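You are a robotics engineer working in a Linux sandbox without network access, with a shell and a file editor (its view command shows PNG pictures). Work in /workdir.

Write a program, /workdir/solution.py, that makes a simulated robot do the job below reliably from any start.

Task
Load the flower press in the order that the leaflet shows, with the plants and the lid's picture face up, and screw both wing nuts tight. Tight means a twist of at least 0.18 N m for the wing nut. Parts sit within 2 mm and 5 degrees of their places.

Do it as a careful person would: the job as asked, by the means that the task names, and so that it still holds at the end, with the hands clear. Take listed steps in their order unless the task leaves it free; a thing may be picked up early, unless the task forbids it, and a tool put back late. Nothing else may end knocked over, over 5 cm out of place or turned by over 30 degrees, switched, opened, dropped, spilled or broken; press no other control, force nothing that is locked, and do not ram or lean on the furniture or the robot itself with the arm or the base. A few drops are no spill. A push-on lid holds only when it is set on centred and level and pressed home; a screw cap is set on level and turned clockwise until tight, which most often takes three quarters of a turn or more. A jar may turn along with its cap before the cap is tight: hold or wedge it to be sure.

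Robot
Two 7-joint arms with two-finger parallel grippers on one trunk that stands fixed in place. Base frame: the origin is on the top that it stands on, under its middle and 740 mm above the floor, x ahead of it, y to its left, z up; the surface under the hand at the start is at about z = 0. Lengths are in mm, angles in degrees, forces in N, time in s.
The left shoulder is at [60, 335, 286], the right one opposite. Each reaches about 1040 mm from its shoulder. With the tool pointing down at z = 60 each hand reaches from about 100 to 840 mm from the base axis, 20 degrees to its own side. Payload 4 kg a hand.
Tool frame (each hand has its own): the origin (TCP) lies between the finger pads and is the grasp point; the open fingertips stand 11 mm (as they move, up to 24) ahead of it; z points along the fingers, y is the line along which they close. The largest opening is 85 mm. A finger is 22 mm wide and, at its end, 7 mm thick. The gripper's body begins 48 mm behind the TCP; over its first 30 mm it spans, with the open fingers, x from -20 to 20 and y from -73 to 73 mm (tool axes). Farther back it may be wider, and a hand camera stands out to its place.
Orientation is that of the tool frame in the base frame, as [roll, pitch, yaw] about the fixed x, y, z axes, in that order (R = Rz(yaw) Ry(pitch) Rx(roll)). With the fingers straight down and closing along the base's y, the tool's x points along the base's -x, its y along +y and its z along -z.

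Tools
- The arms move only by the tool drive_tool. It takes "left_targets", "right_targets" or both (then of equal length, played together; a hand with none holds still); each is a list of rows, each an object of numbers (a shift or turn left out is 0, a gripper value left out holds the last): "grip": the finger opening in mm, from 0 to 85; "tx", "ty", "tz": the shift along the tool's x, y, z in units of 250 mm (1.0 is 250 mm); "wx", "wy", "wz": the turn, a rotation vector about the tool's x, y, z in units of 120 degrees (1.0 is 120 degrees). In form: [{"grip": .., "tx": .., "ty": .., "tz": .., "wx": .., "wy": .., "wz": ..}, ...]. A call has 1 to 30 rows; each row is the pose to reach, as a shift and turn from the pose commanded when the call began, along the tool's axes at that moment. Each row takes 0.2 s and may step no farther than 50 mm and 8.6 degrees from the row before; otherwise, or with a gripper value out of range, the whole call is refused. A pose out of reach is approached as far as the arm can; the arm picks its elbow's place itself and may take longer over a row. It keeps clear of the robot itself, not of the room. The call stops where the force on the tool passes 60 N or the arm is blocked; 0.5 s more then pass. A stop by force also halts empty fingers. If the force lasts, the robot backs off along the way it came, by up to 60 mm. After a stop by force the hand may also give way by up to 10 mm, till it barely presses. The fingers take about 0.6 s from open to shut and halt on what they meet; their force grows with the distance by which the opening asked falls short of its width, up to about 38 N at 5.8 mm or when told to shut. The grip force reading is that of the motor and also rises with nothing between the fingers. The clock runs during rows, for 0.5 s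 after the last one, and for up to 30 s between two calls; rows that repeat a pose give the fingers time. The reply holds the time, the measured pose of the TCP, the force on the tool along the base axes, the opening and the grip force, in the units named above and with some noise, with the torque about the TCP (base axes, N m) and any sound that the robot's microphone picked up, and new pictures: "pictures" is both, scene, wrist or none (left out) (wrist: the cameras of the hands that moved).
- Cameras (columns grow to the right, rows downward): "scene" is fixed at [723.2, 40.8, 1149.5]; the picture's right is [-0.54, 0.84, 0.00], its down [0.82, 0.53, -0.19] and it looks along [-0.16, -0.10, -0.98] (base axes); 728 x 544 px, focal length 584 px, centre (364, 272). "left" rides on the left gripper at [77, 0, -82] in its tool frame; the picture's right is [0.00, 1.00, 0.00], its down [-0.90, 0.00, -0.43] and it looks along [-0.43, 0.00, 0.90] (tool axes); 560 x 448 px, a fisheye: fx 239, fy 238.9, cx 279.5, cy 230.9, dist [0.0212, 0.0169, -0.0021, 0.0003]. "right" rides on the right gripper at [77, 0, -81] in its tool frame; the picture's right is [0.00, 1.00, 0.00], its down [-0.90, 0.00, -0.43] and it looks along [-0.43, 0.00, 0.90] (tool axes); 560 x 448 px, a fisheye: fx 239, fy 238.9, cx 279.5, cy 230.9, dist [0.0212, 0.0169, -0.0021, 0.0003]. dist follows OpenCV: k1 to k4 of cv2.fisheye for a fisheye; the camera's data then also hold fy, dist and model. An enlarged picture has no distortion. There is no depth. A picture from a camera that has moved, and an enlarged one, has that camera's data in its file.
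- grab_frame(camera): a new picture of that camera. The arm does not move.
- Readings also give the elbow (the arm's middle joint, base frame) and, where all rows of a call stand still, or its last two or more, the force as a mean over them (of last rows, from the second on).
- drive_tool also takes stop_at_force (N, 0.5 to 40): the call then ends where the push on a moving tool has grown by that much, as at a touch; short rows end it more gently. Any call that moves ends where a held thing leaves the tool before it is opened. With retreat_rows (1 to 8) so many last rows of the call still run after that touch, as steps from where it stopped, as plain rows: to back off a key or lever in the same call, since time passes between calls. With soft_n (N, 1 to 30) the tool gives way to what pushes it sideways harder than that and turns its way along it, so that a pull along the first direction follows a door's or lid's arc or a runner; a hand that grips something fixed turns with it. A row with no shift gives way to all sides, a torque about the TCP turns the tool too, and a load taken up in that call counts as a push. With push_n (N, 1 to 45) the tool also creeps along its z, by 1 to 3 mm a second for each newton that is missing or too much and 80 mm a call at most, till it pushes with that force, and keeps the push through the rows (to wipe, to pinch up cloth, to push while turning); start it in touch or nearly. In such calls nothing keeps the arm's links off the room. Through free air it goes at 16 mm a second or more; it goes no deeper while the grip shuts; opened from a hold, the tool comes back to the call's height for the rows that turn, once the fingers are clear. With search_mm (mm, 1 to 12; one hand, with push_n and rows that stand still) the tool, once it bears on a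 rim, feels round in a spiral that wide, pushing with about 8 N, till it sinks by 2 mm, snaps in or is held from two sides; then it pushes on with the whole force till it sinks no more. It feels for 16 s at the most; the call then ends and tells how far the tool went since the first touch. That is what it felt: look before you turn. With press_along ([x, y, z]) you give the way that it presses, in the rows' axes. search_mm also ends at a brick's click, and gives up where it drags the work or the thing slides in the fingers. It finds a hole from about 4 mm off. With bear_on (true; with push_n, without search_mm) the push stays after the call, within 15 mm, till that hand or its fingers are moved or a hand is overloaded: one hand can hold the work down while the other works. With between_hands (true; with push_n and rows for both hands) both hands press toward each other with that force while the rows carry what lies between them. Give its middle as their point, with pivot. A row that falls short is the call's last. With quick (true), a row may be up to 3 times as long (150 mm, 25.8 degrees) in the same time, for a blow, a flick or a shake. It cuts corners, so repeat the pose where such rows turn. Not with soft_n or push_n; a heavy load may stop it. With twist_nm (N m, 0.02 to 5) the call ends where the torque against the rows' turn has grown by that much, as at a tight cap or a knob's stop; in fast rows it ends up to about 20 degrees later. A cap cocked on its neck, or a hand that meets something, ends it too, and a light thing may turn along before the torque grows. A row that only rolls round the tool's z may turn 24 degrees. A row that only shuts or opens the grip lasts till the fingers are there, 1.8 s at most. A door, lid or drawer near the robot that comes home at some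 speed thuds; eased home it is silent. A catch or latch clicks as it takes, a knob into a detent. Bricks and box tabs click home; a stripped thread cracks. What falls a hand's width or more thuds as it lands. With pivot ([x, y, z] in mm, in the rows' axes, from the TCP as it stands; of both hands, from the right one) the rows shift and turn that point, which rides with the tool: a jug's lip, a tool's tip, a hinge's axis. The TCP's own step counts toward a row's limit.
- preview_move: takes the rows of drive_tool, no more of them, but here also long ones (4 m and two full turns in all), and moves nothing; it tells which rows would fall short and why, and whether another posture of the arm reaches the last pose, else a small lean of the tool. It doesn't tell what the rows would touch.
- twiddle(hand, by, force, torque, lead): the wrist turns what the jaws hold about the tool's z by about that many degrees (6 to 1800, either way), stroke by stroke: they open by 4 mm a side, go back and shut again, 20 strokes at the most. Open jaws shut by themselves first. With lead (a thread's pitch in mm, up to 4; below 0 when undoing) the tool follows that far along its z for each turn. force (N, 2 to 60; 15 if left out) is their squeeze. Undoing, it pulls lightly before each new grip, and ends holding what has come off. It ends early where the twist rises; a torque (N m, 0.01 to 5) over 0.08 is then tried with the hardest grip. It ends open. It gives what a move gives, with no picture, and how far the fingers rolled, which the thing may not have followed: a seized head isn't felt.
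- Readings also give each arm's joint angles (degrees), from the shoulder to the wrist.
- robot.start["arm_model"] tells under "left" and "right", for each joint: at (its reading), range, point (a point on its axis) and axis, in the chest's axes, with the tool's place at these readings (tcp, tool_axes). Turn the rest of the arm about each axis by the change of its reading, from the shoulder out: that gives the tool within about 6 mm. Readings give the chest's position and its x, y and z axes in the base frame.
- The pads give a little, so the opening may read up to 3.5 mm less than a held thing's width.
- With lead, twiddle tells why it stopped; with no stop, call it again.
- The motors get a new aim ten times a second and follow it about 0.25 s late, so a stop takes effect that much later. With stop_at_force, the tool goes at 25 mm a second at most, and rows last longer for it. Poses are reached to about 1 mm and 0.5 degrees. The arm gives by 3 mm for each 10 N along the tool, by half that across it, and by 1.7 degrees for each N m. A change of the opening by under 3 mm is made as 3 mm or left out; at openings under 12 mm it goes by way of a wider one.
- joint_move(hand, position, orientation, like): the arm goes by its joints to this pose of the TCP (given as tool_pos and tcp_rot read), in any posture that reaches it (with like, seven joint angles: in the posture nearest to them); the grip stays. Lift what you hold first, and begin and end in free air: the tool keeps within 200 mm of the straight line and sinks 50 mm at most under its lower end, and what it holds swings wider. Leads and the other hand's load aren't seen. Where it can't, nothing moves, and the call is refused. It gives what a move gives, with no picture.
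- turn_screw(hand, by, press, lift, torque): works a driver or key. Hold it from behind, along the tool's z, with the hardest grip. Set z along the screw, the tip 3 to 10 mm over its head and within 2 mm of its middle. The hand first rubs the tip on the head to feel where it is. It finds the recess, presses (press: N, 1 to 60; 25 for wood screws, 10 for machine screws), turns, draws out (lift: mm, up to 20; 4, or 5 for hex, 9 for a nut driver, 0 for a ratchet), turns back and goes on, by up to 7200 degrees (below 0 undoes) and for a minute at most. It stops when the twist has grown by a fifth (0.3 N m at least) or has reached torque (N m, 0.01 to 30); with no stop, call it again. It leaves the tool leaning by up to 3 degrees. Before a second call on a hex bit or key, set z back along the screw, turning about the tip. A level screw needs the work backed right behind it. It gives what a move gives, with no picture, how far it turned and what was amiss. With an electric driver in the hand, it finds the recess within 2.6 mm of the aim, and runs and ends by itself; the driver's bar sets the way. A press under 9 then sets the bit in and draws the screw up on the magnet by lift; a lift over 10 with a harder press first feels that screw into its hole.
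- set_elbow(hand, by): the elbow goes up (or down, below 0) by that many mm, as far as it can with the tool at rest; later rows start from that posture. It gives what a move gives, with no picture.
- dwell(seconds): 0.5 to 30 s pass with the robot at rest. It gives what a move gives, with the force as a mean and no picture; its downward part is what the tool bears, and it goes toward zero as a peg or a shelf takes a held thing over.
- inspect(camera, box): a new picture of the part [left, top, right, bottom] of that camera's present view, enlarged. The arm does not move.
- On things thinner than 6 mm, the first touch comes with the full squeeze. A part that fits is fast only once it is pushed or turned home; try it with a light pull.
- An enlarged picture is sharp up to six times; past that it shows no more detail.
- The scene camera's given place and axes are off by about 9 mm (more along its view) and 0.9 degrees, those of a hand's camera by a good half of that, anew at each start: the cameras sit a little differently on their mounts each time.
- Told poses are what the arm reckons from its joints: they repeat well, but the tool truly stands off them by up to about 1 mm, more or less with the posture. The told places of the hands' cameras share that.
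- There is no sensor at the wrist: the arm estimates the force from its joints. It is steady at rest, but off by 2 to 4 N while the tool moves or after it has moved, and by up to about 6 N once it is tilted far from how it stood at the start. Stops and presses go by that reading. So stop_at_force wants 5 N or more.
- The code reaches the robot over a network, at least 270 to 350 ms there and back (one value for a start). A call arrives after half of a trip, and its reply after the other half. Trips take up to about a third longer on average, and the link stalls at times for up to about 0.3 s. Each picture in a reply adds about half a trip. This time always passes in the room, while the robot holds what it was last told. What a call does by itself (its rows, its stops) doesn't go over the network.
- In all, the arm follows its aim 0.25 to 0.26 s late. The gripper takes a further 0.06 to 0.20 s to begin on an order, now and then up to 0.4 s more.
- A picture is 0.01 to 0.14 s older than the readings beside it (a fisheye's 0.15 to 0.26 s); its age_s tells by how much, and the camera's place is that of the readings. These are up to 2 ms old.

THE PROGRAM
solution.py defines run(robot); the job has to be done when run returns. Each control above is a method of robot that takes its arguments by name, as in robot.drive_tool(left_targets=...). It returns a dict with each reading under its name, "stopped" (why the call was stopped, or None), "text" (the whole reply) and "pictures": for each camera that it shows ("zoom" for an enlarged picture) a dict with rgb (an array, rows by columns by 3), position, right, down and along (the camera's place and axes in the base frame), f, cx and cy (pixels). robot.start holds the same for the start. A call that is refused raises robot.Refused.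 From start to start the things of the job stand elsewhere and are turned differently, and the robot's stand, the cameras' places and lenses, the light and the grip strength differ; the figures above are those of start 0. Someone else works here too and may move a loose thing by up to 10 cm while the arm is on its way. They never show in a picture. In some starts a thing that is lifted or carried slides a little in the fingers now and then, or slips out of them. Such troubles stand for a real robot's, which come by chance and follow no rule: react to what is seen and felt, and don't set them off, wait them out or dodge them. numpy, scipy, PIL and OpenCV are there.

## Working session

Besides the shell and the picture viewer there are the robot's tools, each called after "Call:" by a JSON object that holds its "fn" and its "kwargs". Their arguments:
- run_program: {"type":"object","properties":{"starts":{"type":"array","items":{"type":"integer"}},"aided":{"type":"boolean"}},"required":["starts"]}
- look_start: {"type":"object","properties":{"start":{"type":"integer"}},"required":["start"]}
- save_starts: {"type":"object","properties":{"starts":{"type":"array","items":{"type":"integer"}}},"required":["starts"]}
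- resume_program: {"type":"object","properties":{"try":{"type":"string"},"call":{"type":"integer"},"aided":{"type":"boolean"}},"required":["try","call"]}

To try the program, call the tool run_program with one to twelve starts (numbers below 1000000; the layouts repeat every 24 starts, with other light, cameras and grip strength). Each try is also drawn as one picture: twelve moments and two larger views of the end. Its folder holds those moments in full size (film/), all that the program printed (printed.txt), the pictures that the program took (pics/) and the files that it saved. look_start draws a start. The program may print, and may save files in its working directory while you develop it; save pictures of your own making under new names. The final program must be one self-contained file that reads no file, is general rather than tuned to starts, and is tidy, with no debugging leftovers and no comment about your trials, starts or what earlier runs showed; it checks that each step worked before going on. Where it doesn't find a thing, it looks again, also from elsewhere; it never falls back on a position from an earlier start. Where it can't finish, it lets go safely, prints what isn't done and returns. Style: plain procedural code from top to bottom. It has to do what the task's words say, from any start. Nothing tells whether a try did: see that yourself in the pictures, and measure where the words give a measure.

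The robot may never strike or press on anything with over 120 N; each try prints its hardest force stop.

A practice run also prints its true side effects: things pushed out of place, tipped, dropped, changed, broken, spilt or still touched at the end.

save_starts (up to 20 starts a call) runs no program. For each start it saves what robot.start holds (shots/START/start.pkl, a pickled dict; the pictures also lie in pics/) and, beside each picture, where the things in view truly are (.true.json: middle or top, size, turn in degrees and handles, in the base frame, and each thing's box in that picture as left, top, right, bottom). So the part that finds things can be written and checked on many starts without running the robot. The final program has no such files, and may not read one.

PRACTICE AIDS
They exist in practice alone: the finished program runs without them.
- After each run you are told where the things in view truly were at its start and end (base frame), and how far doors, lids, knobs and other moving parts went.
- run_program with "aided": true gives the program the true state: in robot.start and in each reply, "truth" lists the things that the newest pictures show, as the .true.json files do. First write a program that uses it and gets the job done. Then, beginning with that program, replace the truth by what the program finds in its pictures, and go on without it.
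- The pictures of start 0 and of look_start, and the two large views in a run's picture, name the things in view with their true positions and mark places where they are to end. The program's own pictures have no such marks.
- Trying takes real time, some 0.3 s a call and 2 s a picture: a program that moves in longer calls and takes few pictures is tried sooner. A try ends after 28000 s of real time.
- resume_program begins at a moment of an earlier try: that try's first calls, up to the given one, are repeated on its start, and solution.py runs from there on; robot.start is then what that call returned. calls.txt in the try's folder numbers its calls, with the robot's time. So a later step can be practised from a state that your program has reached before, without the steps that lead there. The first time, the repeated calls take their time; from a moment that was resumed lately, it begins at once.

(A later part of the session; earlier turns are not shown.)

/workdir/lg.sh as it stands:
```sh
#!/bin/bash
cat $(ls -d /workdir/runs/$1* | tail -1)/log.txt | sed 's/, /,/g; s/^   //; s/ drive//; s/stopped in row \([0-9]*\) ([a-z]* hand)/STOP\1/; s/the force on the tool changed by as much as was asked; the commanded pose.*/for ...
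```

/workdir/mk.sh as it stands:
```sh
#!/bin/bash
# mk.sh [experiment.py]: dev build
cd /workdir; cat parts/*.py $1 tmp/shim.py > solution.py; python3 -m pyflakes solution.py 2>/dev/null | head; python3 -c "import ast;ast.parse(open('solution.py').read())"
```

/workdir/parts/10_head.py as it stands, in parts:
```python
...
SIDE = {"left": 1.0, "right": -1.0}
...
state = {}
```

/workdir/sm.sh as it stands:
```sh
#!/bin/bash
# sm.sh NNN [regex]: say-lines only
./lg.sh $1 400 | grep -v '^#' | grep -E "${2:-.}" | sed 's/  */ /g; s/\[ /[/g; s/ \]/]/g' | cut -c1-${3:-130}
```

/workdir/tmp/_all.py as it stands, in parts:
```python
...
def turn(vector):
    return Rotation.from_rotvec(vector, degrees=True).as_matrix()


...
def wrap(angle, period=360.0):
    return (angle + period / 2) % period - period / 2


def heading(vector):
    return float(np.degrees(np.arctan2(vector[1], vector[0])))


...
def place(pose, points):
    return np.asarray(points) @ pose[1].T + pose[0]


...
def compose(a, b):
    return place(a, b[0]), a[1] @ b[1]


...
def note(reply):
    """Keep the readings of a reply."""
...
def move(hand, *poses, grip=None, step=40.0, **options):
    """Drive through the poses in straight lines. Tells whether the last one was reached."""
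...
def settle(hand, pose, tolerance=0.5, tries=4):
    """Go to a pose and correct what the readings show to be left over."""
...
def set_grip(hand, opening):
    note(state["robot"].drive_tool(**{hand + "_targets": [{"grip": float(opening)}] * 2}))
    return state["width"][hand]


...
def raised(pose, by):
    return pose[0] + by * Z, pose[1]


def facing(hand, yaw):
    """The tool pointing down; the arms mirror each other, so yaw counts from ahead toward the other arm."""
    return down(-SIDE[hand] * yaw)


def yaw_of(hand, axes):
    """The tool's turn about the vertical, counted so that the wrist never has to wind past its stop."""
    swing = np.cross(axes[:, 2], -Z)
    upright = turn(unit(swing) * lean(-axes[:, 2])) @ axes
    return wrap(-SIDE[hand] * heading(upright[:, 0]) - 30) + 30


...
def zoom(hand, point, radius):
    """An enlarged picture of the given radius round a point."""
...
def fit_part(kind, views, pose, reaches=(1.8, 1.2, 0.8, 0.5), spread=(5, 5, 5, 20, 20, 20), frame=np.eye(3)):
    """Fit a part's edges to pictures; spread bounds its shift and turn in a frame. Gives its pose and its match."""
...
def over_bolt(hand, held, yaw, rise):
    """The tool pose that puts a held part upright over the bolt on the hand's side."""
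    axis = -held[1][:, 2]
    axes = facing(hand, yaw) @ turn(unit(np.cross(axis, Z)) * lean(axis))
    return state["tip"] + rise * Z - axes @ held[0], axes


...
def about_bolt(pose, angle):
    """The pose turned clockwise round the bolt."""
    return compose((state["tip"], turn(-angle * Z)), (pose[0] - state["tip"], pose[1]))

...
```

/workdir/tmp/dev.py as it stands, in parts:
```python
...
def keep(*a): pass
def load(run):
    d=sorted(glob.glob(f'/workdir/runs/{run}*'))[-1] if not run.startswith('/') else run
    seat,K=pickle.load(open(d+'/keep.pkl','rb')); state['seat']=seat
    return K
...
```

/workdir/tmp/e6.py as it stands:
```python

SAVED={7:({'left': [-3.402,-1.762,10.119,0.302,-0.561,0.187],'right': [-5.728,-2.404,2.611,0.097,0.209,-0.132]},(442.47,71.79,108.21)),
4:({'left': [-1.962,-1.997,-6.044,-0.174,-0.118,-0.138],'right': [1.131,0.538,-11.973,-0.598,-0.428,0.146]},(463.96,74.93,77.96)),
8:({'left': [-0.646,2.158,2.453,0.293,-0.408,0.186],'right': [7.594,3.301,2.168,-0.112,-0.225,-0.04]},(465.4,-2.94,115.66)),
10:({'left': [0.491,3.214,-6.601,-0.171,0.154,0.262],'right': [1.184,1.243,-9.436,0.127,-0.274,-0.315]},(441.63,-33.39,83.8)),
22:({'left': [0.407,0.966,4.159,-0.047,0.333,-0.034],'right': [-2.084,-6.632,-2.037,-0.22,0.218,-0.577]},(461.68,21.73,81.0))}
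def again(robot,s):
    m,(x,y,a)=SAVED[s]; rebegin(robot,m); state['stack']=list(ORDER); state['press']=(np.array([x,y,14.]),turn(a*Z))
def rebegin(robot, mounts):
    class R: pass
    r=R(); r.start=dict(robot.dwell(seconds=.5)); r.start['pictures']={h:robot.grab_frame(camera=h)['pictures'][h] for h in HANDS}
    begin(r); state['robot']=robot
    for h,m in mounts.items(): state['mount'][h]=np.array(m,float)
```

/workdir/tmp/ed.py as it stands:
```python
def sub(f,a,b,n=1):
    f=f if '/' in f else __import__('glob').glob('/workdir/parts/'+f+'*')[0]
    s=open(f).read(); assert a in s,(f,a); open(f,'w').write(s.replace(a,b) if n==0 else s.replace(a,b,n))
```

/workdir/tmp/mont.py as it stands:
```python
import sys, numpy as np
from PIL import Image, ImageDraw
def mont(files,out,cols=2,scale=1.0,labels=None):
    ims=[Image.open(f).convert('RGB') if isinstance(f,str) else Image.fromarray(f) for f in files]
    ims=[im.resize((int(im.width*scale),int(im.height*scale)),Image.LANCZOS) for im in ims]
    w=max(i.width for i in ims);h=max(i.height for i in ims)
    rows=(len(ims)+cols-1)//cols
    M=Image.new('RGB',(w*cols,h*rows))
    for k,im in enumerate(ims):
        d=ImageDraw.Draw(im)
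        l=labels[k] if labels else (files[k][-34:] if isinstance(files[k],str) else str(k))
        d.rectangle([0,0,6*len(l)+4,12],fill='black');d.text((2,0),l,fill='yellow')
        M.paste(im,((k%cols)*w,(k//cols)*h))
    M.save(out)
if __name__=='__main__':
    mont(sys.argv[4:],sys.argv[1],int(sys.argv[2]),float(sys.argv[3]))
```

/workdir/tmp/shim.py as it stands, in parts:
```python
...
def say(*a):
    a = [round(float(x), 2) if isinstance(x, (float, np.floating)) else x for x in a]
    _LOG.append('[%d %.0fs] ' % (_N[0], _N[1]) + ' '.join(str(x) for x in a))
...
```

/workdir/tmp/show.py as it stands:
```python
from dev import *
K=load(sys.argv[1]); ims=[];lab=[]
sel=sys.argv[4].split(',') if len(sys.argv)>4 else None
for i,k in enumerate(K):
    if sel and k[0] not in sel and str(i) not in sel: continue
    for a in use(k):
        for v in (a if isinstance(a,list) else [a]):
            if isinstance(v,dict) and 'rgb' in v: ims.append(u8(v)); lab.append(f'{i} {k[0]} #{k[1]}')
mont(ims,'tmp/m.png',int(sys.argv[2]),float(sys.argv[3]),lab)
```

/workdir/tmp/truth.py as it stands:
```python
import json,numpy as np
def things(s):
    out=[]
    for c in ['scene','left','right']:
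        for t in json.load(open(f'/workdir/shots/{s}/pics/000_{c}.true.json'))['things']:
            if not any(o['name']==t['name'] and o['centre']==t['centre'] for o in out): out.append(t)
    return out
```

```bash
cd /workdir && ./sm.sh 017_start7 . 150
```

```text
[6 462s] try washer [387. 457. 12.] 0.3
[7 462s] try washer [540. 448. 12.] 0.79
[15 474s] part washer [539.32 447.13 19.3] 1.37 -1.28 0.72
[18 480s] check washer [0.35 -0.17 -0.01] 0.75
[21 484s] reached True [-0.17 0.16 -0.43]
[25 492s] inhand washer [0.03 0.43 22.52] [-0.22 0.4 0.22] [0.87 0.82 -4.35] 0.73
[26 492s] bolt [-0.2 0.07 0.] 0.67
[34 503s] inhand washer [-0.41 0.25 22.85] [-0.44 -0.18 0.33] [-0.62 -0.71 -4.57] 0.69
[34 503s] washer foot [0.63 -0.05 -6.32]
[38 508s] bolt [-0.06 -0.15 0.] 0.63
[39 508s] washer on [-0.04 0.18 -1.06] 4.46 0.68
[43 514s] try washer [472. -369. 12.] 0.31
[44 514s] try washer [542. -372. 12.] 0.8
[52 526s] part washer [543.97 -371.36 19.59] 1.81 0.99 0.73
[55 532s] check washer [-0.1 -0.06 -0.01] 0.74
[60 539s] reached True [0.17 -0.38 0.46]
[64 546s] inhand washer [-0.77 0.94 21.87] [-0.56 0.93 0.45] [1.25 1.33 -4.31] 0.71
[65 546s] bolt [1. -0.96 0.] 0.7
[73 557s] inhand washer [-0.44 0.94 22.31] [0.33 0. 0.44] [-0.25 0.74 -3.69] 0.69
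[73 557s] washer foot [-0.37 0.09 -5.69]
[77 562s] bolt [1.14 -0.98 0.] 0.64
[78 562s] washer on [-0.38 -0.26 -1.91] 2.24 0.71
[78 562s] WASHERS DONE
[82 570s] try nut [389. 455. 12.] 0.6
[90 582s] part nut [386.32 458.43 14.72] 89.17 15.59 0.63
[90 582s] wings 2.62 True 0.0 -123.11 [0. 0. 17.9]
[95 596s] check nut [0.86 -0.67 0.02] 0.65
[100 604s] reached True [0.3 -0.6 1.42]
[107 618s] bolt [-0.44 0.05 0.] 0.63
[108 618s] inhand nut [-17.34 0.31 17.76] [-1.08 0.39 1.13] [0.82 0.35 -0.62] 0.67
[108 618s] stand 89.37 [416.69 134.48 68.91] 0.38
[110 626s] stood [-0.19 -0.18 -1.71]
[120 639s] part nut [416.57 118.92 58.48] 6.03 0.18 0.37
[128 653s] part nut [416.29 119.71 58.5] 0.81 0.79 0.6
[132 664s] check nut [0.1 -0.82 -0.02] 0.59
[134 668s] reached True [0.06 -0.08 0.14]
[136 671s] NUT TAKEN
[140 680s] press? [441.84 71.66 49.55] 1.0 0.09
[146 693s] inhand nut [-0.54 0.16 27.5] [-0.63 0.07 0.88] [0.27 1.66 -0.37] 0.56
[147 693s] bolt [0.8 -0.93 0.] 0.74
[149 697s] LINED (array([-0.54, 0.16,27.5]),array([[1. ,-0.01,-0.05],
 [-0.01,-1. ,-0.],
 [-0.05, 0.01,-1.]])) [417.08 148.65 60.] [441.84 71.66 14.] 108.17
```

View /workdir/runs/017_start7/film.png

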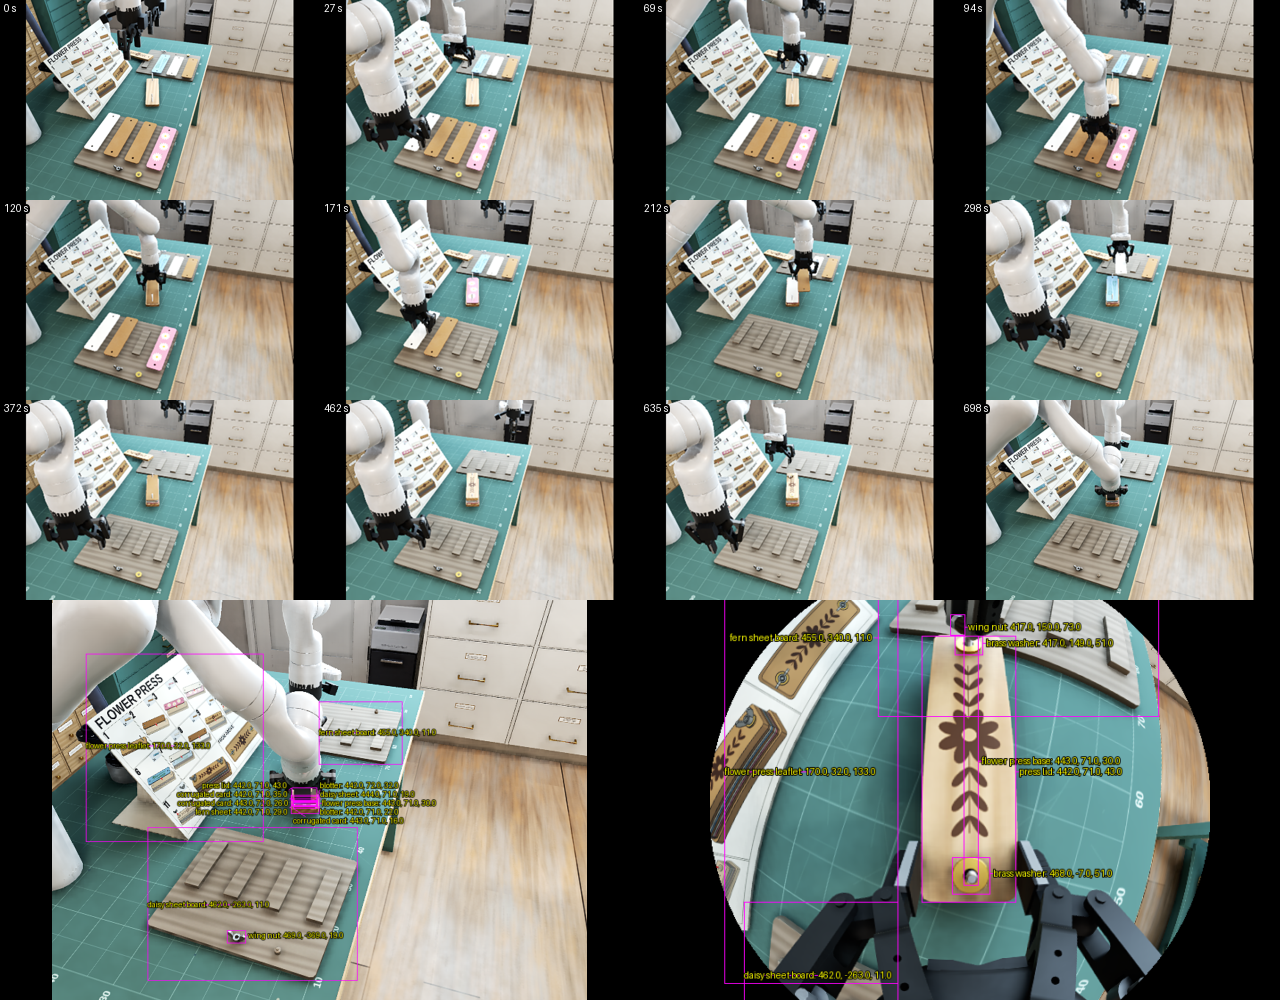

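```bash
cd /workdir && ./lg.sh 017_start7 200 | grep -E '^#(9[0-9]|1[0-4][0-9]) ' | sed -n '1,70p' | cut -c1-175; tail -3 runs/017_start7/calls.txt | cut -c1-200
```

```text
#91 l [383.4,464.3,78.5] [-179.8,0.0,9.0] F[-0.7,0.8,-1.0] M[-0.07,-0.1,0.05] w41.1/0.1 J[-34,28,-15,122,14,31,-1]  
#92 l [382.8,465.1,79.0] [179.6,0.2,107.8] F[-2.0,1.0,1.5] M[-0.1,-0.31,0.05] w41.1/0.2 J[-14,27,12,123,-11,30,-73]  
#93 l [382.5,464.8,78.8] [179.9,0.1,123.1] F[-1.0,-0.5,0.4] M[0.14,-0.22,0.06] w41.1/0.1 J[-10,28,17,123,-15,31,-85]  
#94 l [382.9,464.9,57.6] [179.9,0.1,123.1] F[-2.1,0.0,1.2] M[0.11,-0.38,0.12] w41.1/0.2 J[-12,30,15,124,-17,27,-83]  
#96 l [383.2,464.2,49.4] [179.9,0.1,123.1] F[-2.1,0.5,0.6] M[-0.04,-0.29,0.11] w41.1/0.1 J[-12,32,14,125,-18,26,-82]  
#97 l [383.2,464.1,49.4] [179.9,0.1,123.1] F[-2.1,0.5,0.6] M[-0.06,-0.3,0.1] w41.1/0.0 J[-12,32,14,125,-18,26,-82]  
#98 l [384.7,463.6,48.4] [179.9,0.1,123.1] F[-2.1,0.6,0.2] M[-0.12,-0.35,0.06] w41.1/0.1 J[-12,32,14,124,-18,26,-83]  
#99 l [383.6,463.2,48.6] [179.9,0.1,123.1] F[-2.2,0.4,0.2] M[0.01,-0.26,0.08] w41.1/0.2 J[-12,32,14,125,-18,25,-83]  
#100 l [382.8,463.5,31.3] [-180.0,-0.2,123.2] F[-2.0,-0.2,-0.2] M[0.19,-0.33,0.14] w41.1/0.0 J[-13,34,13,125,-19,22,-82] {'stop_at_force': 6} STOP7: force
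#101 l [383.0,463.4,32.3] [-180.0,-0.1,123.2] F[-2.0,0.0,2.0] M[0.11,-0.37,0.04] w33.7/35.8 J[-13,34,13,125,-19,22,-82]  
#102 l [382.7,463.7,45.2] [179.9,-0.2,123.2] F[-2.3,0.1,-1.9] M[0.0,-0.44,0.01] w33.7/35.9 J[-12,32,15,125,-18,25,-82]  
#103 l [383.0,463.9,85.4] [179.9,-0.2,123.2] F[-2.9,0.3,-0.9] M[0.01,-0.49,0.03] w33.7/35.1 J[-9,27,18,123,-15,32,-85]  
#104 l [420.0,351.4,111.4] [-179.9,-0.3,24.1] F[-0.1,0.4,-0.8] M[0.1,-0.06,0.15] w33.7/36.2 J[-8,24,-6,119,5,37,-25]  
#105 l [419.7,240.5,111.4] [-179.8,0.1,-74.9] F[-1.9,-0.4,1.5] M[0.16,-0.36,-0.1] w33.7/35.9 J[-11,29,-34,116,25,42,36]  
#106 l [413.1,223.3,111.4] [-179.8,0.1,-90.0] F[-1.3,-0.2,0.8] M[0.24,-0.22,-0.09] w33.7/35.9 J[-11,30,-38,116,28,42,46]  
#109 l [416.4,134.0,73.7] [178.0,-85.8,-88.1] F[-1.1,0.8,1.0] M[0.39,-0.23,0.1] w33.7/35.9 J[-63,109,-69,111,17,37,104]  
#110 l [416.5,134.3,67.2] [179.6,-86.0,-89.7] F[-0.6,1.1,2.3] M[0.28,-0.27,0.07] w33.7/35.6 J[-63,110,-68,110,17,37,105] {'stop_at_force': 5} STOP8: force
#111 l [416.5,134.3,67.2] [179.6,-86.0,-89.7] F[-1.0,1.2,1.8] M[0.35,-0.27,0.11] w46.4/0.1 J[-63,110,-68,110,17,37,105]  
#112 l [416.7,134.0,117.2] [-180.0,-0.1,-90.2] F[-1.5,0.1,0.0] M[0.05,-0.2,-0.03] w46.4/0.1 J[6,32,-33,109,23,46,39]  
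#113 l [412.8,191.3,105.5] [-180.0,-0.2,-90.2] F[-1.0,-0.5,0.9] M[0.23,-0.26,-0.07] w85.1/0.0 J[-2,30,-32,115,24,41,45]  
#115 l [347.9,176.2,104.8] [-180.0,-0.1,-90.3] F[-0.8,-0.1,-0.4] M[0.23,-0.17,0.0] w85.1/0.0 J[2,26,-33,124,23,36,38]  
#117 l [478.1,176.6,104.6] [179.9,-0.1,-90.2] F[-3.7,-0.2,0.5] M[0.14,-0.52,0.01] w85.1/0.1 J[-1,37,-31,102,25,48,48]  
#119 l [412.9,120.9,105.2] [-180.0,-0.1,-90.2] F[-0.7,1.1,0.4] M[0.03,-0.13,0.09] w85.1/0.0 J[9,33,-31,109,24,44,37]  
#121 l [412.4,192.9,105.1] [-180.0,-0.2,-90.2] F[-0.5,-1.2,0.3] M[0.27,-0.21,0.03] w85.1/0.1 J[-2,30,-32,115,24,41,46]  
#123 l [347.6,178.1,104.7] [-180.0,-0.1,-90.2] F[-1.3,2.1,0.3] M[-0.16,-0.17,0.05] w85.1/0.1 J[3,25,-32,125,23,36,39]  
#125 l [477.8,177.7,104.6] [179.9,-0.1,-90.2] F[-3.5,-1.1,1.6] M[0.31,-0.51,0.07] w85.1/0.0 J[-1,37,-31,103,24,47,48]  
#127 l [412.2,122.7,105.4] [-180.0,-0.1,-90.2] F[-2.1,-0.4,1.7] M[0.13,-0.43,0.13] w85.1/0.0 J[9,33,-31,110,24,44,38]  
#129 l [416.4,119.5,120.2] [-179.9,0.1,9.6] F[-1.4,0.4,1.1] M[-0.01,-0.22,0.01] w21.6/0.0 J[28,28,-3,108,2,44,-42]  
#130 l [416.0,119.5,121.0] [-179.8,0.1,17.1] F[-2.3,1.1,1.1] M[-0.04,-0.28,0.04] w21.6/0.0 J[30,28,-1,108,1,44,-48]  
#131 l [416.5,120.0,100.0] [-179.8,0.2,17.1] F[-2.2,-0.5,1.5] M[0.13,-0.35,0.06] w21.6/0.1 J[30,30,-1,109,1,41,-48]  
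#133 l [416.0,119.1,92.2] [-179.8,0.2,17.1] F[-1.7,-0.7,1.5] M[0.11,-0.17,0.25] w21.6/0.0 J[30,31,-1,110,1,39,-48]  
#134 l [416.5,119.0,76.1] [-179.8,0.2,17.1] F[-1.5,0.6,2.2] M[-0.02,-0.24,0.17] w21.6/0.2 J[30,33,-1,111,1,37,-48] {'stop_at_force': 6} 
#135 l [416.5,119.1,76.0] [-179.8,0.1,17.1] F[-1.4,0.5,2.4] M[-0.02,-0.22,0.18] w12.8/35.7 J[30,33,-1,111,1,37,-48]  
#136 l [416.4,119.2,90.1] [-179.8,0.1,17.1] F[-1.3,0.0,0.5] M[0.05,-0.27,0.03] w12.8/35.5 J[30,31,-1,110,1,39,-48]  
#137 l [434.5,367.6,205.5] [179.9,-0.1,-78.2] F[-2.2,-0.9,1.0] M[0.19,-0.36,0.02] w12.8/36.2 J[-22,17,-20,107,7,57,77]  
#138 l [439.7,450.4,229.9] [-180.0,0.0,-110.0] F[-3.2,-0.9,0.5] M[0.21,-0.54,-0.06] w12.8/36.0 J[-36,19,-24,101,8,62,119]  
#139 r [463.4,5.9,126.1] [179.9,0.2,108.4] F[-0.2,-0.3,-0.9] M[-0.14,0.06,-0.03] w72.8/0.0 J[34,40,-9,85,8,56,63]  
#141 r [466.9,-7.4,83.9] [-179.9,-33.1,108.4] F[0.5,-1.4,1.1] M[-0.17,0.26,0.15] w72.8/0.1 J[0,49,-32,97,-16,38,99]  
#142 r [467.5,-6.9,58.6] [-179.9,-33.1,108.3] F[-1.3,-1.6,1.8] M[-0.21,-0.12,0.12] w72.8/0.0 J[0,52,-32,97,-15,35,100] {'stop_at_force': 8} 
#143 r [467.4,-7.1,59.0] [-180.0,-33.1,108.3] F[-1.2,-1.7,1.4] M[-0.12,-0.06,0.12] w53.9/35.8 J[0,52,-32,97,-15,35,100]  
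#144 l [428.5,286.0,165.0] [-180.0,0.1,-17.5] F[-1.6,0.6,1.1] M[0.07,-0.3,0.05] w12.8/34.9 J[0,19,-8,113,4,48,7]  
#145 l [416.5,150.0,110.6] [-179.5,1.3,59.7] F[-1.2,-1.1,0.8] M[0.28,-0.25,0.09] w12.8/35.8 J[31,28,7,112,-7,42,-79]  
#148 l [418.4,150.4,95.7] [-179.8,3.0,60.1] F[-0.6,-0.7,0.6] M[0.12,-0.15,0.14] w12.8/35.6 J[28,30,6,112,-9,39,-76]  
#149 l [417.8,150.7,90.5] [-179.6,3.1,60.0] F[-1.5,-0.3,0.0] M[0.17,-0.21,0.04] w12.8/35.9 J[28,30,6,112,-10,39,-76]  
473 694.1 s inspect
474 696.1 s drive_tool
475 697.3 s drive_tool
```

```bash
cd /workdir && cd tmp && python3 show.py 017_start7 5 0.5 inhand,check,"washer on",holdview && echo ok; ls; cat dev.py
```

```text
_all.py
cal.py
dev.py
e1.py
e2.py
e3.py
e4.py
e5.py
e6.py
e7.py
ed.py
lg.py
lib0.py
m.png
m2.png
mont.py
nuts.pkl
resume.py
shim.py
show.py
sum.py
t1.py
t2.py
t3.py
truth.py
v0.py
import glob,sys,json,pickle,os
sys.path.insert(0,'/workdir/tmp')
from mont import mont
from truth import things
from PIL import Image
import numpy as np
np.set_printoptions(suppress=True,linewidth=200,precision=2)
src=''.join(open(f).read() for f in sorted(glob.glob('/workdir/parts/*.py')))
open('/workdir/tmp/_all.py','w').write(src)
exec(compile(src,'/workdir/tmp/_all.py','exec'))
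state['mount']={h:np.zeros(6) for h in ('left','right','scene')}
state['models']={k:part_model(k) for k in MIDDLE}
def loadpic(path,hand):
    d=json.load(open(path[:-4]+'.json')); d['rgb']=np.array(Image.open(path).convert('RGB'))
    return make_view(d,hand)
def dots(v,P,img=None,col=(255,0,0),r=.9):
    img=v['rgb'].astype(np.uint8).copy() if img is None else img
    for u in project(v,np.atleast_2d(P)):
        if np.all(np.abs(u)<2000): cv2.circle(img,(int(round(u[0]*16)),int(round(u[1]*16))),int(16*r),col,-1,cv2.LINE_AA,4)
    return img
def say(*a): print(*[round(float(x),2) if isinstance(x,(float,np.floating)) else x for x in a])
def keep(*a): pass
def load(run):
    d=sorted(glob.glob(f'/workdir/runs/{run}*'))[-1] if not run.startswith('/') else run
    seat,K=pickle.load(open(d+'/keep.pkl','rb')); state['seat']=seat
    return K
def big(t):
    if isinstance(t,dict) and 'rgb' in t: return dict(t,rgb=cv2.imdecode(t['rgb'],1).astype(np.float32))
    if isinstance(t,list): return [big(u) for u in t]
    return t
def use(k):
    state['mount']=k[2]; return [big(t) for t in k[3]]
def u8(v): return np.clip(v['rgb'] if isinstance(v,dict) else v,0,255).astype(np.uint8)Traceback (most recent call last):
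  File "/workdir/tmp/show.py", line 9, in <module>
    mont(ims,'tmp/m.png',int(sys.argv[2]),float(sys.argv[3]),lab)
    ~~~~^^^^^^^^^^^^^^^^^^^^^^^^^^^^^^^^^^^^^^^^^^^^^^^^^^^^^^^^^
  File "/workdir/tmp/mont.py", line 14, in mont
    M.save(out)
    ~~~~~~^^^^^
    fp = builtins.open(filename, "w+b")
FileNotFoundError: [Errno 2] No such file or directory: 'tmp/m.png'
```

```bash
cd /workdir && python3 - <<'E'
import pickle
s=pickle.load(open('shots/7/start.pkl','rb'))
for h in ('left','right'):
    m=s['arm_model'][h]
    print(h,[ (j['range']) for j in m['joints']] if 'joints' in m else m)
print(s['text'][-1500:])
E
python3 tmp/show.py 017_start7 5 0.5 inhand,check,"washer on",holdview
```

```text
left {'at': [-13.66, 16.61, -43.58, 98.7, 12.18, 69.54, 146.96], 'range': [[-175.0, 175.0], [-126.0, 126.0], [-175.0, 175.0], [2.0, 145.0], [-175.0, 175.0], [-117.0, 117.0], [-175.0, 175.0]], 'point': [[60.0, 330.0, -128.3], [58.7, 335.2, 0.0], [115.7, 355.6, 201.6], [171.1, 364.3, 404.5], [331.8, 252.5, 332.9], [415.0, 198.3, 295.8], [414.9, 198.3, 128.4]], 'axis': [[0.0, 0.0, -1.0], [-0.2362, 0.9717, 0.0], [0.2777, 0.0675, 0.9583], [0.4708, 0.8599, -0.197], [0.7857, -0.5103, -0.3497], [0.5449, 0.8385, 0.0006], [0.0002, 0.0006, -1.0]], 'slides': [False, False, False, False, False, False, False], 'tcp': [414.9, 198.3, -13.7], 'tool_axes': [[-1.0, -0.0004, -0.0002], [-0.0004, 1.0, 0.0006], [0.0002, 0.0006, -1.0]]}
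right {'at': [9.19, 20.9, -29.45, 80.26, 10.2, 81.5, 141.47], 'range': [[-175.0, 175.0], [-126.0, 126.0], [-175.0, 175.0], [2.0, 145.0], [-175.0, 175.0], [-117.0, 117.0], [-175.0, 175.0]], 'point': [[60.0, -330.0, -128.3], [60.9, -335.3, 0.0], [136.0, -329.6, 196.6], [206.3, -312.6, 394.2], [363.7, -179.2, 364.5], [445.6, -113.8, 348.8], [445.4, -113.7, 181.4]], 'axis': [[0.0, 0.0, 1.0], [-0.1597, 0.9872, 0.0], [-0.3521, -0.057, -0.9342], [-0.5925, 0.7862, 0.1754], [-0.7737, -0.6161, 0.1481], [-0.6229, 0.7823, 0.0003], [0.0004, 0.0, 1.0]], 'slides': [False, False, False, False, False, False, False], 'tcp': [445.3, -113.6, 39.3], 'tool_axes': [[-1.0, 0.0001, 0.0004], [0.0001, 1.0, 0.0], [-0.0004, 0.0, -1.0]]}
time_s: 0.0
left_tool_pos: [414.9, 198.4, 272.1]
left_tcp_rot: [-180.0, 0.0, 180.0]
left_force: [0.0, 0.0, 0.0]
left_moment: [0.0, 0.0, 0.0]
left_gripper_width: 85.1
left_finger_force: 0.0
left_joint angles: [-13.7, 16.6, -43.6, 98.7, 12.2, 69.5, 147.0]
left_elbow: [170.9, 364.1, 690.0]
right_tool_pos: [445.3, -113.5, 325.1]
right_tcp_rot: [180.0, 0.0, 180.0]
right_force: [0.0, 0.0, 0.0]
right_moment: [0.0, 0.0, 0.0]
right_gripper_width: 85.1
right_finger_force: 0.0
right_joint angles: [9.2, 20.9, -29.5, 80.3, 10.2, 81.5, 141.5]
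right_elbow: [206.0, -313.0, 679.9]
chest position: [-0.0, 0.0, 285.8]
chest axes: [[1.0, 0.0, 0.0], [0.0, 1.0, 0.0], [0.0, 0.0, 1.0]]
```

View /workdir/tmp/m.png

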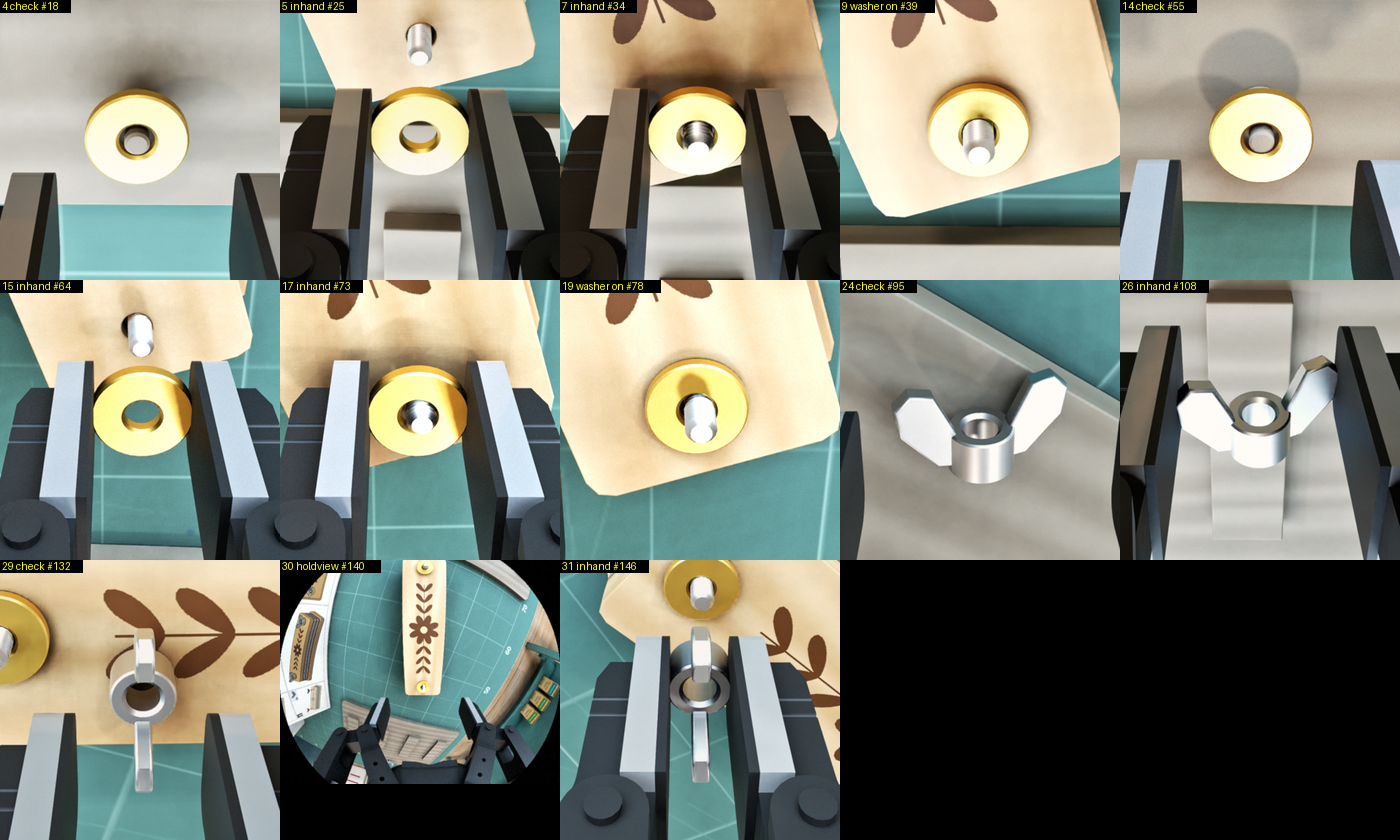

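```bash
cd /workdir && python3 - <<'E'
import sys; sys.path.insert(0,'tmp')
from ed import sub
sub('30','''    return wrap(-SIDE[hand] * heading(upright[:, 0]) - 30) + 30''','''    return wrap(-SIDE[hand] * heading(upright[:, 0]) - 2) + 2''')
sub('30','''    yaws = yaw_of(hand, first[1]), yaw_of(hand, last[1])
    if abs(yaws[1] - yaws[0]) > 120:
        way.append(((way[-1][0] + ending[0][0]) / 2, facing(hand, np.mean(yaws))))
''','''    wound = state["joints"][hand][6]
    yaws = wound + wrap(yaw_of(hand, first[1]) - wound), yaw_of(hand, last[1])
    count = int(abs(yaws[1] - yaws[0]) / 120) + 2
    for position, yaw in list(zip(np.linspace(way[-1][0], ending[0][0], count), np.linspace(*yaws, count)))[1:-1]:
        way.append((position, facing(hand, yaw)))
''')
E
cat > tmp/e8.py <<'E'
def run(robot):
    again(robot,7); state['fitted']['washer']=[1,-1]; state['holding']='right'
    h='left'; state['tip']=np.array([417.08,148.65,60.]); state['press']=(np.array([441.84,71.66,14.]),turn(108.17*Z))
    held=(np.array([-0.3,0.16,27.3]),turn(180*X))
    move(h,over_bolt(h,held,-120,3)); settle(h,over_bolt(h,held,-120,3),0.45)
    move(h,raised(state['aim'][h],-8),step=1,stop_at_force=5)
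    say('touch',place(state['pose'][h],held[0])-state['tip'])
    for k in range(6):
        a=state['aim'][h]
        move(h,*[about_bolt(a,x) for x in np.arange(7.5,45.1,7.5)],push_n=5,twist_nm=0.3)
        say('foot',place(state['pose'][h],held[0])-state['tip'])
    for k in range(9):
        set_grip(h,46); state['aim'][h]=state['pose'][h]
        yaw=yaw_of(h,state['aim'][h][1])
        v=zoom(h,state['tip']+3*Z,26); p,m=fit_part('nut',[v],compose(state['pose'][h],held),spread=(.3,.3,3,1,1,15)); keep('on',v,p,'nut'); say('nut',p[0]-state['tip'],heading(p[1][:,0]),m)
        rise=p[0][2]-60
        move(h,over_bolt(h,held,yaw-90,rise),over_bolt(h,held,yaw-180,rise))
        set_grip(h,0)
        for j in range(4):
            a=state['aim'][h]
            ok=move(h,*[about_bolt(a,x) for x in np.arange(5,45.1,5)],twist_nm=0.3)
            if not ok: break
        if not ok:
            note(robot.dwell(seconds=1)); set_grip(h,46); note(robot.dwell(seconds=1)); break
    v=zoom(h,state['tip']+3*Z,26); p,m=fit_part('nut',[v],compose(state['pose'][h],held),spread=(.3,.3,3,1,1,15)); keep('on',v,p,'nut'); say('nut',p[0]-state['tip'],heading(p[1][:,0]),m)
E
./mk.sh "tmp/e6.py tmp/e8.py"
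```

```text
(no output)
```

Call:
{"fn": "resume_program", "kwargs": {"try": "017_start7", "call": 475}}

```text
start 7: the program ran to its end; ended at 889 s after 80 calls; force stops 0; side effects: press layer7 is still touched; picture: runs/018_start7/film.png
truly, at the start (base frame, mm): flower press base middle [442.0, 71.0, 30.0], turned 108.0 degrees; corrugated card middle [422.0, -234.0, 20.0], turned 88.0 degrees; daisy sheet middle [586.0, -240.0, 20.0], turned 88.0 degrees; blotter middle [340.0, -232.0, 20.0], turned 88.0 degrees; corrugated card middle [578.0, 313.0, 20.0], turned 90.0 degrees; fern sheet middle [414.0, 313.0, 20.0], turned 90.0 degrees; blotter middle [496.0, 313.0, 20.0], turned 90.0 degrees; corrugated card middle [504.0, -237.0, 20.0], turned 88.0 degrees; press lid middle [253.0, 366.0, 17.0], turned -19.0 degrees; brass washer middle [544.0, -372.0, 20.0], turned 88.0 degrees; brass washer middle [540.0, 446.0, 20.0], turned 90.0 degrees; wing nut middle [469.0, -369.0, 19.0], turned 178.0 degrees; wing nut middle [387.0, 458.0, 15.0], turned -147.0 degrees; fern sheet board middle [455.0, 340.0, 11.0], turned 90.0 degrees; flower press leaflet middle [170.0, 32.0, 133.0], turned 90.0 degrees; daisy sheet board middle [462.0, -263.0, 11.0], turned 88.0 degrees
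truly, at the end (base frame, mm): flower press base middle [441.0, 70.0, 30.0], turned 108.0 degrees; corrugated card middle [442.0, 70.0, 26.0], turned 108.0 degrees; daisy sheet middle [442.0, 69.0, 19.0], turned 108.0 degrees; blotter middle [441.0, 69.0, 22.0], turned 108.0 degrees; corrugated card middle [442.0, 70.0, 36.0], turned 108.0 degrees; fern sheet middle [441.0, 69.0, 29.0], turned 108.0 degrees; blotter middle [441.0, 70.0, 32.0], turned 108.0 degrees; corrugated card middle [441.0, 69.0, 16.0], turned 108.0 degrees; press lid middle [442.0, 71.0, 44.0], turned -72.0 degrees; brass washer middle [467.0, -8.0, 51.0], turned 87.0 degrees; brass washer middle [416.0, 148.0, 51.0], turned 87.0 degrees; wing nut middle [469.0, -369.0, 19.0], turned 178.0 degrees; wing nut middle [416.0, 148.0, 64.0], turned 52.0 degrees; fern sheet board middle [455.0, 340.0, 11.0], turned 90.0 degrees; daisy sheet board middle [462.0, -263.0, 11.0], turned 88.0 degrees; flower press leaflet middle [170.0, 32.0, 133.0], turned 90.0 degrees
```

```bash
cd /workdir && ./lg.sh 018_start7 300 | sed -E "s/ J\[[-0-9,]*,([-0-9]+)\]/ J\1/; s/\{'twist_nm': 0.3\}//" | cut -c1-150
```

```text
#1 dwell l [417.8,150.4,90.6] [-179.6,3.1,60.0] F[-1.3,0.0,-0.1] M[0.13,-0.18,0.04] w12.8/35.4 J-76 {'seconds': 0.5} 
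#1 dwell r [467.3,-7.2,59.0] [180.0,-33.1,108.3] F[-1.1,-1.6,1.3] M[-0.09,-0.06,0.11] w53.9/35.5 J100 {'seconds': 0.5} 
#4 l [417.4,148.9,90.4] [179.9,0.1,120.0] F[-2.1,-0.6,0.6] M[0.22,-0.37,0.05] w12.8/36.3 J-127  
#5 l [417.4,149.1,90.4] [179.9,0.1,120.0] F[-1.7,-0.3,0.8] M[0.19,-0.32,0.05] w12.8/35.6 J-126  
#6 l [416.5,148.7,90.5] [179.9,0.1,119.9] F[-2.0,-0.3,1.2] M[0.18,-0.35,0.07] w12.8/35.5 J-127  
#7 l [416.4,148.8,85.1] [-180.0,0.1,120.0] F[-1.9,-1.3,1.2] M[0.29,-0.36,0.1] w12.8/35.8 J-126 {'stop_at_force': 5} STOP8: force
[7 707s] touch [-0.37 -0.07 -2.2 ]
#8 l [416.4,148.8,85.0] [-179.9,0.1,75.0] F[-4.6,-1.2,4.8] M[0.37,-0.33,0.21] w12.8/36.1 J-91 {'push_n': 5,'twist_nm': 0.3} 
[8 710s] foot [-0.66 -0.21 -2.3 ]
#9 l [416.3,149.0,84.8] [-179.9,0.2,29.7] F[-3.9,0.1,5.5] M[0.06,-0.41,0.19] w12.8/35.9 J-56 {'push_n': 5,'twist_nm': 0.3} 
[9 712s] foot [-1.07  0.06 -2.5 ]
#10 l [416.5,149.1,84.7] [-179.7,0.4,-15.0] F[-4.8,1.4,4.8] M[0.14,-0.3,0.12] w12.8/35.5 J-22 {'push_n': 5,'twist_nm': 0.3} 
[10 714s] foot [-1.06  0.56 -2.6 ]
#11 l [417.1,149.2,84.4] [180.0,0.5,-60.1] F[-4.3,0.5,5.8] M[0.18,-0.31,0.1] w12.8/36.0 J13 {'push_n': 5,'twist_nm': 0.3} 
[11 716s] foot [-0.39  0.94 -2.9 ]
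#12 l [417.6,148.9,84.2] [179.7,0.4,-105.0] F[-5.7,1.1,4.5] M[0.26,-0.73,0.14] w12.8/35.7 J48 {'push_n': 5,'twist_nm': 0.3} 
[12 718s] foot [ 0.35  0.8  -3.1 ]
#13 l [417.4,148.7,84.0] [179.8,0.4,-150.2] F[-2.1,2.9,3.4] M[0.17,-0.35,0.18] w12.8/35.3 J83 {'push_n': 5,'twist_nm': 0.3} 
[13 721s] foot [ 0.62  0.52 -3.3 ]
#14 l [417.2,148.6,84.0] [179.8,0.3,-150.2] F[-2.1,-0.3,0.8] M[0.09,-0.31,0.12] w46.0/0.1 J83  
[15 723s] nut [ 0.09  0.72 -2.61] -148.1 0.61
#16 l [416.8,147.6,83.5] [179.6,-0.1,-52.2] F[-2.3,1.1,2.5] M[-0.03,-0.44,0.04] w46.0/0.0 J8  
#17 l [417.2,147.8,83.6] [179.8,0.2,30.2] F[-2.6,-0.1,0.9] M[0.04,-0.45,-0.03] w46.0/0.1 J-55  
#18 l [417.0,148.5,83.7] [-180.0,0.2,30.1] F[-3.6,0.9,0.9] M[0.08,-0.39,-0.05] w12.8/36.3 J-54  
#19 l [417.0,148.1,83.4] [179.8,0.1,-15.0] F[-2.2,0.9,0.5] M[0.04,-0.43,0.15] w12.8/36.1 J-20  
#20 l [417.4,148.2,83.5] [179.9,0.1,-60.0] F[-3.3,2.4,0.3] M[0.09,-0.45,0.13] w12.8/35.4 J13  
#21 l [417.0,147.9,83.4] [-180.0,0.1,-104.9] F[-3.5,3.6,0.1] M[0.18,-0.45,0.0] w12.8/35.8 J48  
#22 l [416.6,147.9,83.8] [179.9,0.0,-149.9] F[-2.6,1.3,1.1] M[0.01,-0.47,0.05] w12.8/35.8 J84  
#23 l [416.6,147.9,83.8] [-180.0,0.0,-149.9] F[-2.8,1.1,1.2] M[-0.05,-0.48,0.07] w46.0/0.1 J84  
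[24 746s] nut [-0.41 -0.3  -2.85] -147.2 0.62
#25 l [417.7,148.1,84.9] [179.7,-0.2,-52.4] F[-3.3,0.2,0.6] M[0.03,-0.52,0.01] w46.0/0.0 J9  
#26 l [417.8,148.3,84.0] [-179.8,0.2,30.2] F[-2.4,0.0,0.9] M[0.02,-0.4,-0.07] w46.0/0.2 J-56  
#27 l [417.8,148.4,83.9] [-179.8,0.2,30.1] F[-2.9,0.2,1.0] M[0.01,-0.47,-0.09] w12.8/35.3 J-56  
#28 l [418.1,147.8,84.1] [-180.0,0.3,-14.9] F[-2.0,0.9,1.7] M[-0.16,-0.41,-0.01] w12.8/35.7 J-21  
#29 l [417.6,147.5,83.9] [179.8,0.1,-59.7] F[-1.6,-0.3,1.1] M[-0.1,-0.28,0.12] w12.8/35.3 J14  
#30 l [417.4,147.9,83.6] [179.9,-0.3,-104.9] F[-2.1,0.5,0.3] M[0.07,-0.48,0.13] w12.8/35.4 J49  
#31 l [417.4,148.2,84.1] [179.9,-0.3,-149.8] F[-3.8,2.1,1.2] M[0.11,-0.44,0.06] w12.8/35.7 J84  
#32 l [417.4,147.9,84.1] [179.9,-0.3,-149.8] F[-3.0,0.5,1.2] M[-0.06,-0.34,0.04] w46.0/0.0 J84  
[33 771s] nut [ 0.04  0.14 -2.05] -146.4 0.55
#34 l [416.9,147.9,85.7] [-180.0,-0.2,-52.4] F[-3.0,-0.8,0.2] M[0.12,-0.46,-0.01] w46.0/0.0 J8  
#35 l [416.7,149.0,85.7] [179.7,-0.1,30.0] F[-2.3,-1.2,-0.2] M[0.19,-0.36,0.01] w46.0/0.0 J-55  
#36 l [416.8,148.9,85.9] [179.7,-0.1,29.9] F[-2.1,-1.5,-0.1] M[0.17,-0.31,-0.02] w12.8/35.7 J-55  
#37 l [416.6,149.3,85.7] [-179.9,-0.2,-15.1] F[-2.4,1.9,-0.4] M[0.19,-0.37,0.08] w12.8/35.3 J-20  
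#38 l [417.3,148.7,85.7] [-179.8,0.2,-60.0] F[-2.6,4.0,1.1] M[-0.24,-0.38,0.08] w12.8/35.6 J13  
#39 l [416.8,148.7,85.3] [-179.8,-0.1,-104.9] F[-2.4,0.3,2.0] M[0.06,-0.4,0.03] w12.8/35.6 J48  
#40 l [416.6,148.2,85.2] [-179.9,0.0,-150.2] F[-2.4,0.1,2.0] M[0.05,-0.4,0.05] w12.8/36.1 J84  
#41 l [416.6,148.2,85.1] [-179.9,0.0,-150.2] F[-2.6,0.0,1.8] M[0.03,-0.36,0.05] w45.5/0.1 J84  
[42 793s] nut [-0.53 -0.1  -4.4 ] -145.85 0.6
#43 l [417.0,148.3,83.5] [-179.9,-0.1,-52.2] F[-2.5,-0.6,0.6] M[0.14,-0.41,0.04] w45.5/0.2 J8  
#44 l [417.2,148.7,83.5] [179.9,0.0,30.0] F[-1.8,-0.5,1.0] M[0.02,-0.39,0.04] w45.5/0.1 J-56  
#45 l [417.3,148.8,83.3] [179.9,0.0,29.9] F[-1.8,-0.6,1.1] M[-0.02,-0.45,0.03] w12.8/35.6 J-55  
#46 l [417.3,148.3,83.1] [179.9,-0.2,-14.8] F[-1.8,-2.3,0.6] M[0.33,-0.36,0.06] w12.8/35.6 J-21  
#47 l [416.8,148.2,83.0] [180.0,-0.1,-59.9] F[-3.4,-0.5,0.5] M[0.1,-0.55,0.08] w12.8/35.2 J13  
#48 l [416.9,148.8,82.9] [-180.0,-0.1,-104.9] F[-2.7,0.5,-1.0] M[0.06,-0.47,0.04] w12.8/35.6 J48  
#49 l [416.3,148.6,82.9] [179.9,0.2,-149.9] F[-2.1,1.6,1.6] M[-0.09,-0.36,0.1] w12.8/35.7 J84  
#50 l [416.3,148.7,83.8] [179.9,0.2,-149.9] F[-1.7,0.9,1.2] M[0.01,-0.36,0.05] w45.5/0.0 J84  
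[51 816s] nut [-0.42  0.73 -2.58] -145.02 0.54
#52 l [417.3,148.2,83.9] [179.8,-0.1,-52.5] F[-2.3,-0.7,0.6] M[0.03,-0.34,0.05] w45.5/0.0 J8  
#53 l [417.2,148.4,84.3] [179.9,0.1,30.2] F[-1.6,0.0,0.6] M[0.13,-0.26,0.09] w45.5/0.1 J-55  
#54 l [417.1,148.5,84.2] [180.0,0.2,30.1] F[-2.3,1.0,0.5] M[0.21,-0.3,0.05] w12.8/35.7 J-55  
#55 l [417.1,148.6,84.1] [-180.0,-0.1,-14.8] F[-4.4,2.2,1.3] M[0.13,-0.61,0.01] w12.8/36.2 J-20  
#56 l [417.8,148.8,84.0] [-180.0,0.1,-59.8] F[-4.7,2.4,0.7] M[0.15,-0.51,0.16] w12.8/35.7 J13  
#57 l [417.8,148.6,83.9] [-179.9,0.3,-104.7] F[-3.1,4.8,0.4] M[-0.03,-0.54,0.1] w12.8/35.3 J48  
#58 l [416.4,148.1,84.0] [-179.8,0.1,-149.8] F[-2.2,0.7,1.3] M[0.06,-0.38,-0.1] w12.8/35.5 J83  
#59 l [416.6,147.8,84.2] [-179.8,0.1,-149.8] F[-2.4,0.1,1.5] M[0.04,-0.39,-0.08] w46.9/0.0 J83  
[60 838s] nut [-0.75  0.04 -5.28] -141.4 0.57
#61 l [417.8,148.2,82.7] [179.7,0.0,-52.5] F[-3.0,-0.2,1.1] M[0.05,-0.49,0.06] w46.9/0.0 J9  
#62 l [417.4,149.1,82.0] [179.9,0.2,30.0] F[-2.6,0.6,1.1] M[-0.03,-0.4,0.08] w46.9/0.1 J-55  
#63 l [417.5,148.9,82.1] [179.8,0.2,29.9] F[-1.7,-0.1,1.2] M[-0.08,-0.31,0.04] w12.8/35.7 J-55  
#64 l [417.8,147.9,82.1] [179.8,0.0,-14.8] F[-2.1,-2.6,0.5] M[-0.05,-0.47,0.05] w12.8/36.2 J-21  
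#65 l [417.8,148.1,82.0] [-180.0,0.0,-60.1] F[-2.4,-3.3,0.2] M[0.03,-0.55,-0.01] w12.8/35.6 J14  
#66 l [417.2,148.4,81.8] [180.0,-0.1,-105.1] F[-2.9,-0.3,0.0] M[0.16,-0.27,0.11] w12.8/36.0 J48  
#67 l [416.7,149.2,81.6] [179.8,0.0,-149.9] F[-4.5,3.3,-0.6] M[0.0,-0.5,0.07] w12.8/35.2 J83  
#68 l [417.4,147.9,82.2] [179.8,0.0,-149.9] F[-3.4,0.6,-0.2] M[0.03,-0.57,-0.02] w45.5/0.0 J83  
[69 860s] nut [ 0.46 -0.45 -4.88] -146.76 0.32
#70 l [417.3,148.7,82.6] [179.8,-0.2,-52.6] F[-3.1,0.1,0.3] M[0.0,-0.42,0.05] w45.5/0.2 J8  
#71 l [416.7,149.6,82.6] [179.9,0.0,30.0] F[-2.6,0.7,0.9] M[0.0,-0.52,-0.06] w45.5/0.1 J-54  
#72 l [416.7,149.5,82.6] [179.9,0.0,30.0] F[-2.9,0.0,0.8] M[-0.03,-0.66,0.0] w12.8/35.8 J-54  
#73 l [416.7,150.4,82.2] [-179.9,0.1,-15.0] F[-3.3,2.3,1.7] M[0.07,-0.41,-0.01] w12.8/35.4 J-21  
#74 l [417.3,150.0,82.3] [-180.0,0.1,-60.1] F[-3.2,3.1,0.6] M[0.18,-0.37,0.08] w12.8/35.3 J13  
#75 l [416.3,149.1,82.1] [-179.8,-0.1,-105.1] F[-0.8,1.1,1.3] M[0.15,-0.34,-0.17] w12.8/36.5 J48  
#76 l [417.0,148.5,82.0] [-179.9,-0.1,-141.5] F[-2.2,-0.4,0.7] M[0.14,-0.42,-0.01] w12.8/36.2 J77  STOP8: the torque grew by the amount asked; the com
#77 dwell l [417.0,148.5,82.0] [-179.9,-0.1,-141.5] F[-2.0,-0.5,0.3] M[0.16,-0.4,-0.01] w12.8/36.1 J77 {'seconds': 1} 
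#77 dwell r [467.2,-7.4,59.4] [-180.0,-32.9,108.3] F[-0.8,-1.4,1.1] M[-0.26,-0.09,-0.08] w53.9/35.2 J100 {'seconds': 1} 
#78 l [417.0,148.5,81.9] [-179.9,-0.1,-141.5] F[-2.1,-0.3,0.3] M[0.14,-0.41,0.01] w45.5/0.1 J77  
#79 dwell l [417.0,148.5,81.9] [-179.9,-0.1,-141.5] F[-2.2,-0.4,0.4] M[0.16,-0.43,0.01] w45.5/0.1 J77 {'seconds': 1} 
#79 dwell r [467.1,-7.3,59.4] [-180.0,-33.0,108.3] F[-0.9,-1.1,1.0] M[-0.32,-0.09,-0.04] w53.9/35.9 J100 {'seconds': 1} 
[80 888s] nut [-0.    0.2  -7.54] -145.76 0.34
```

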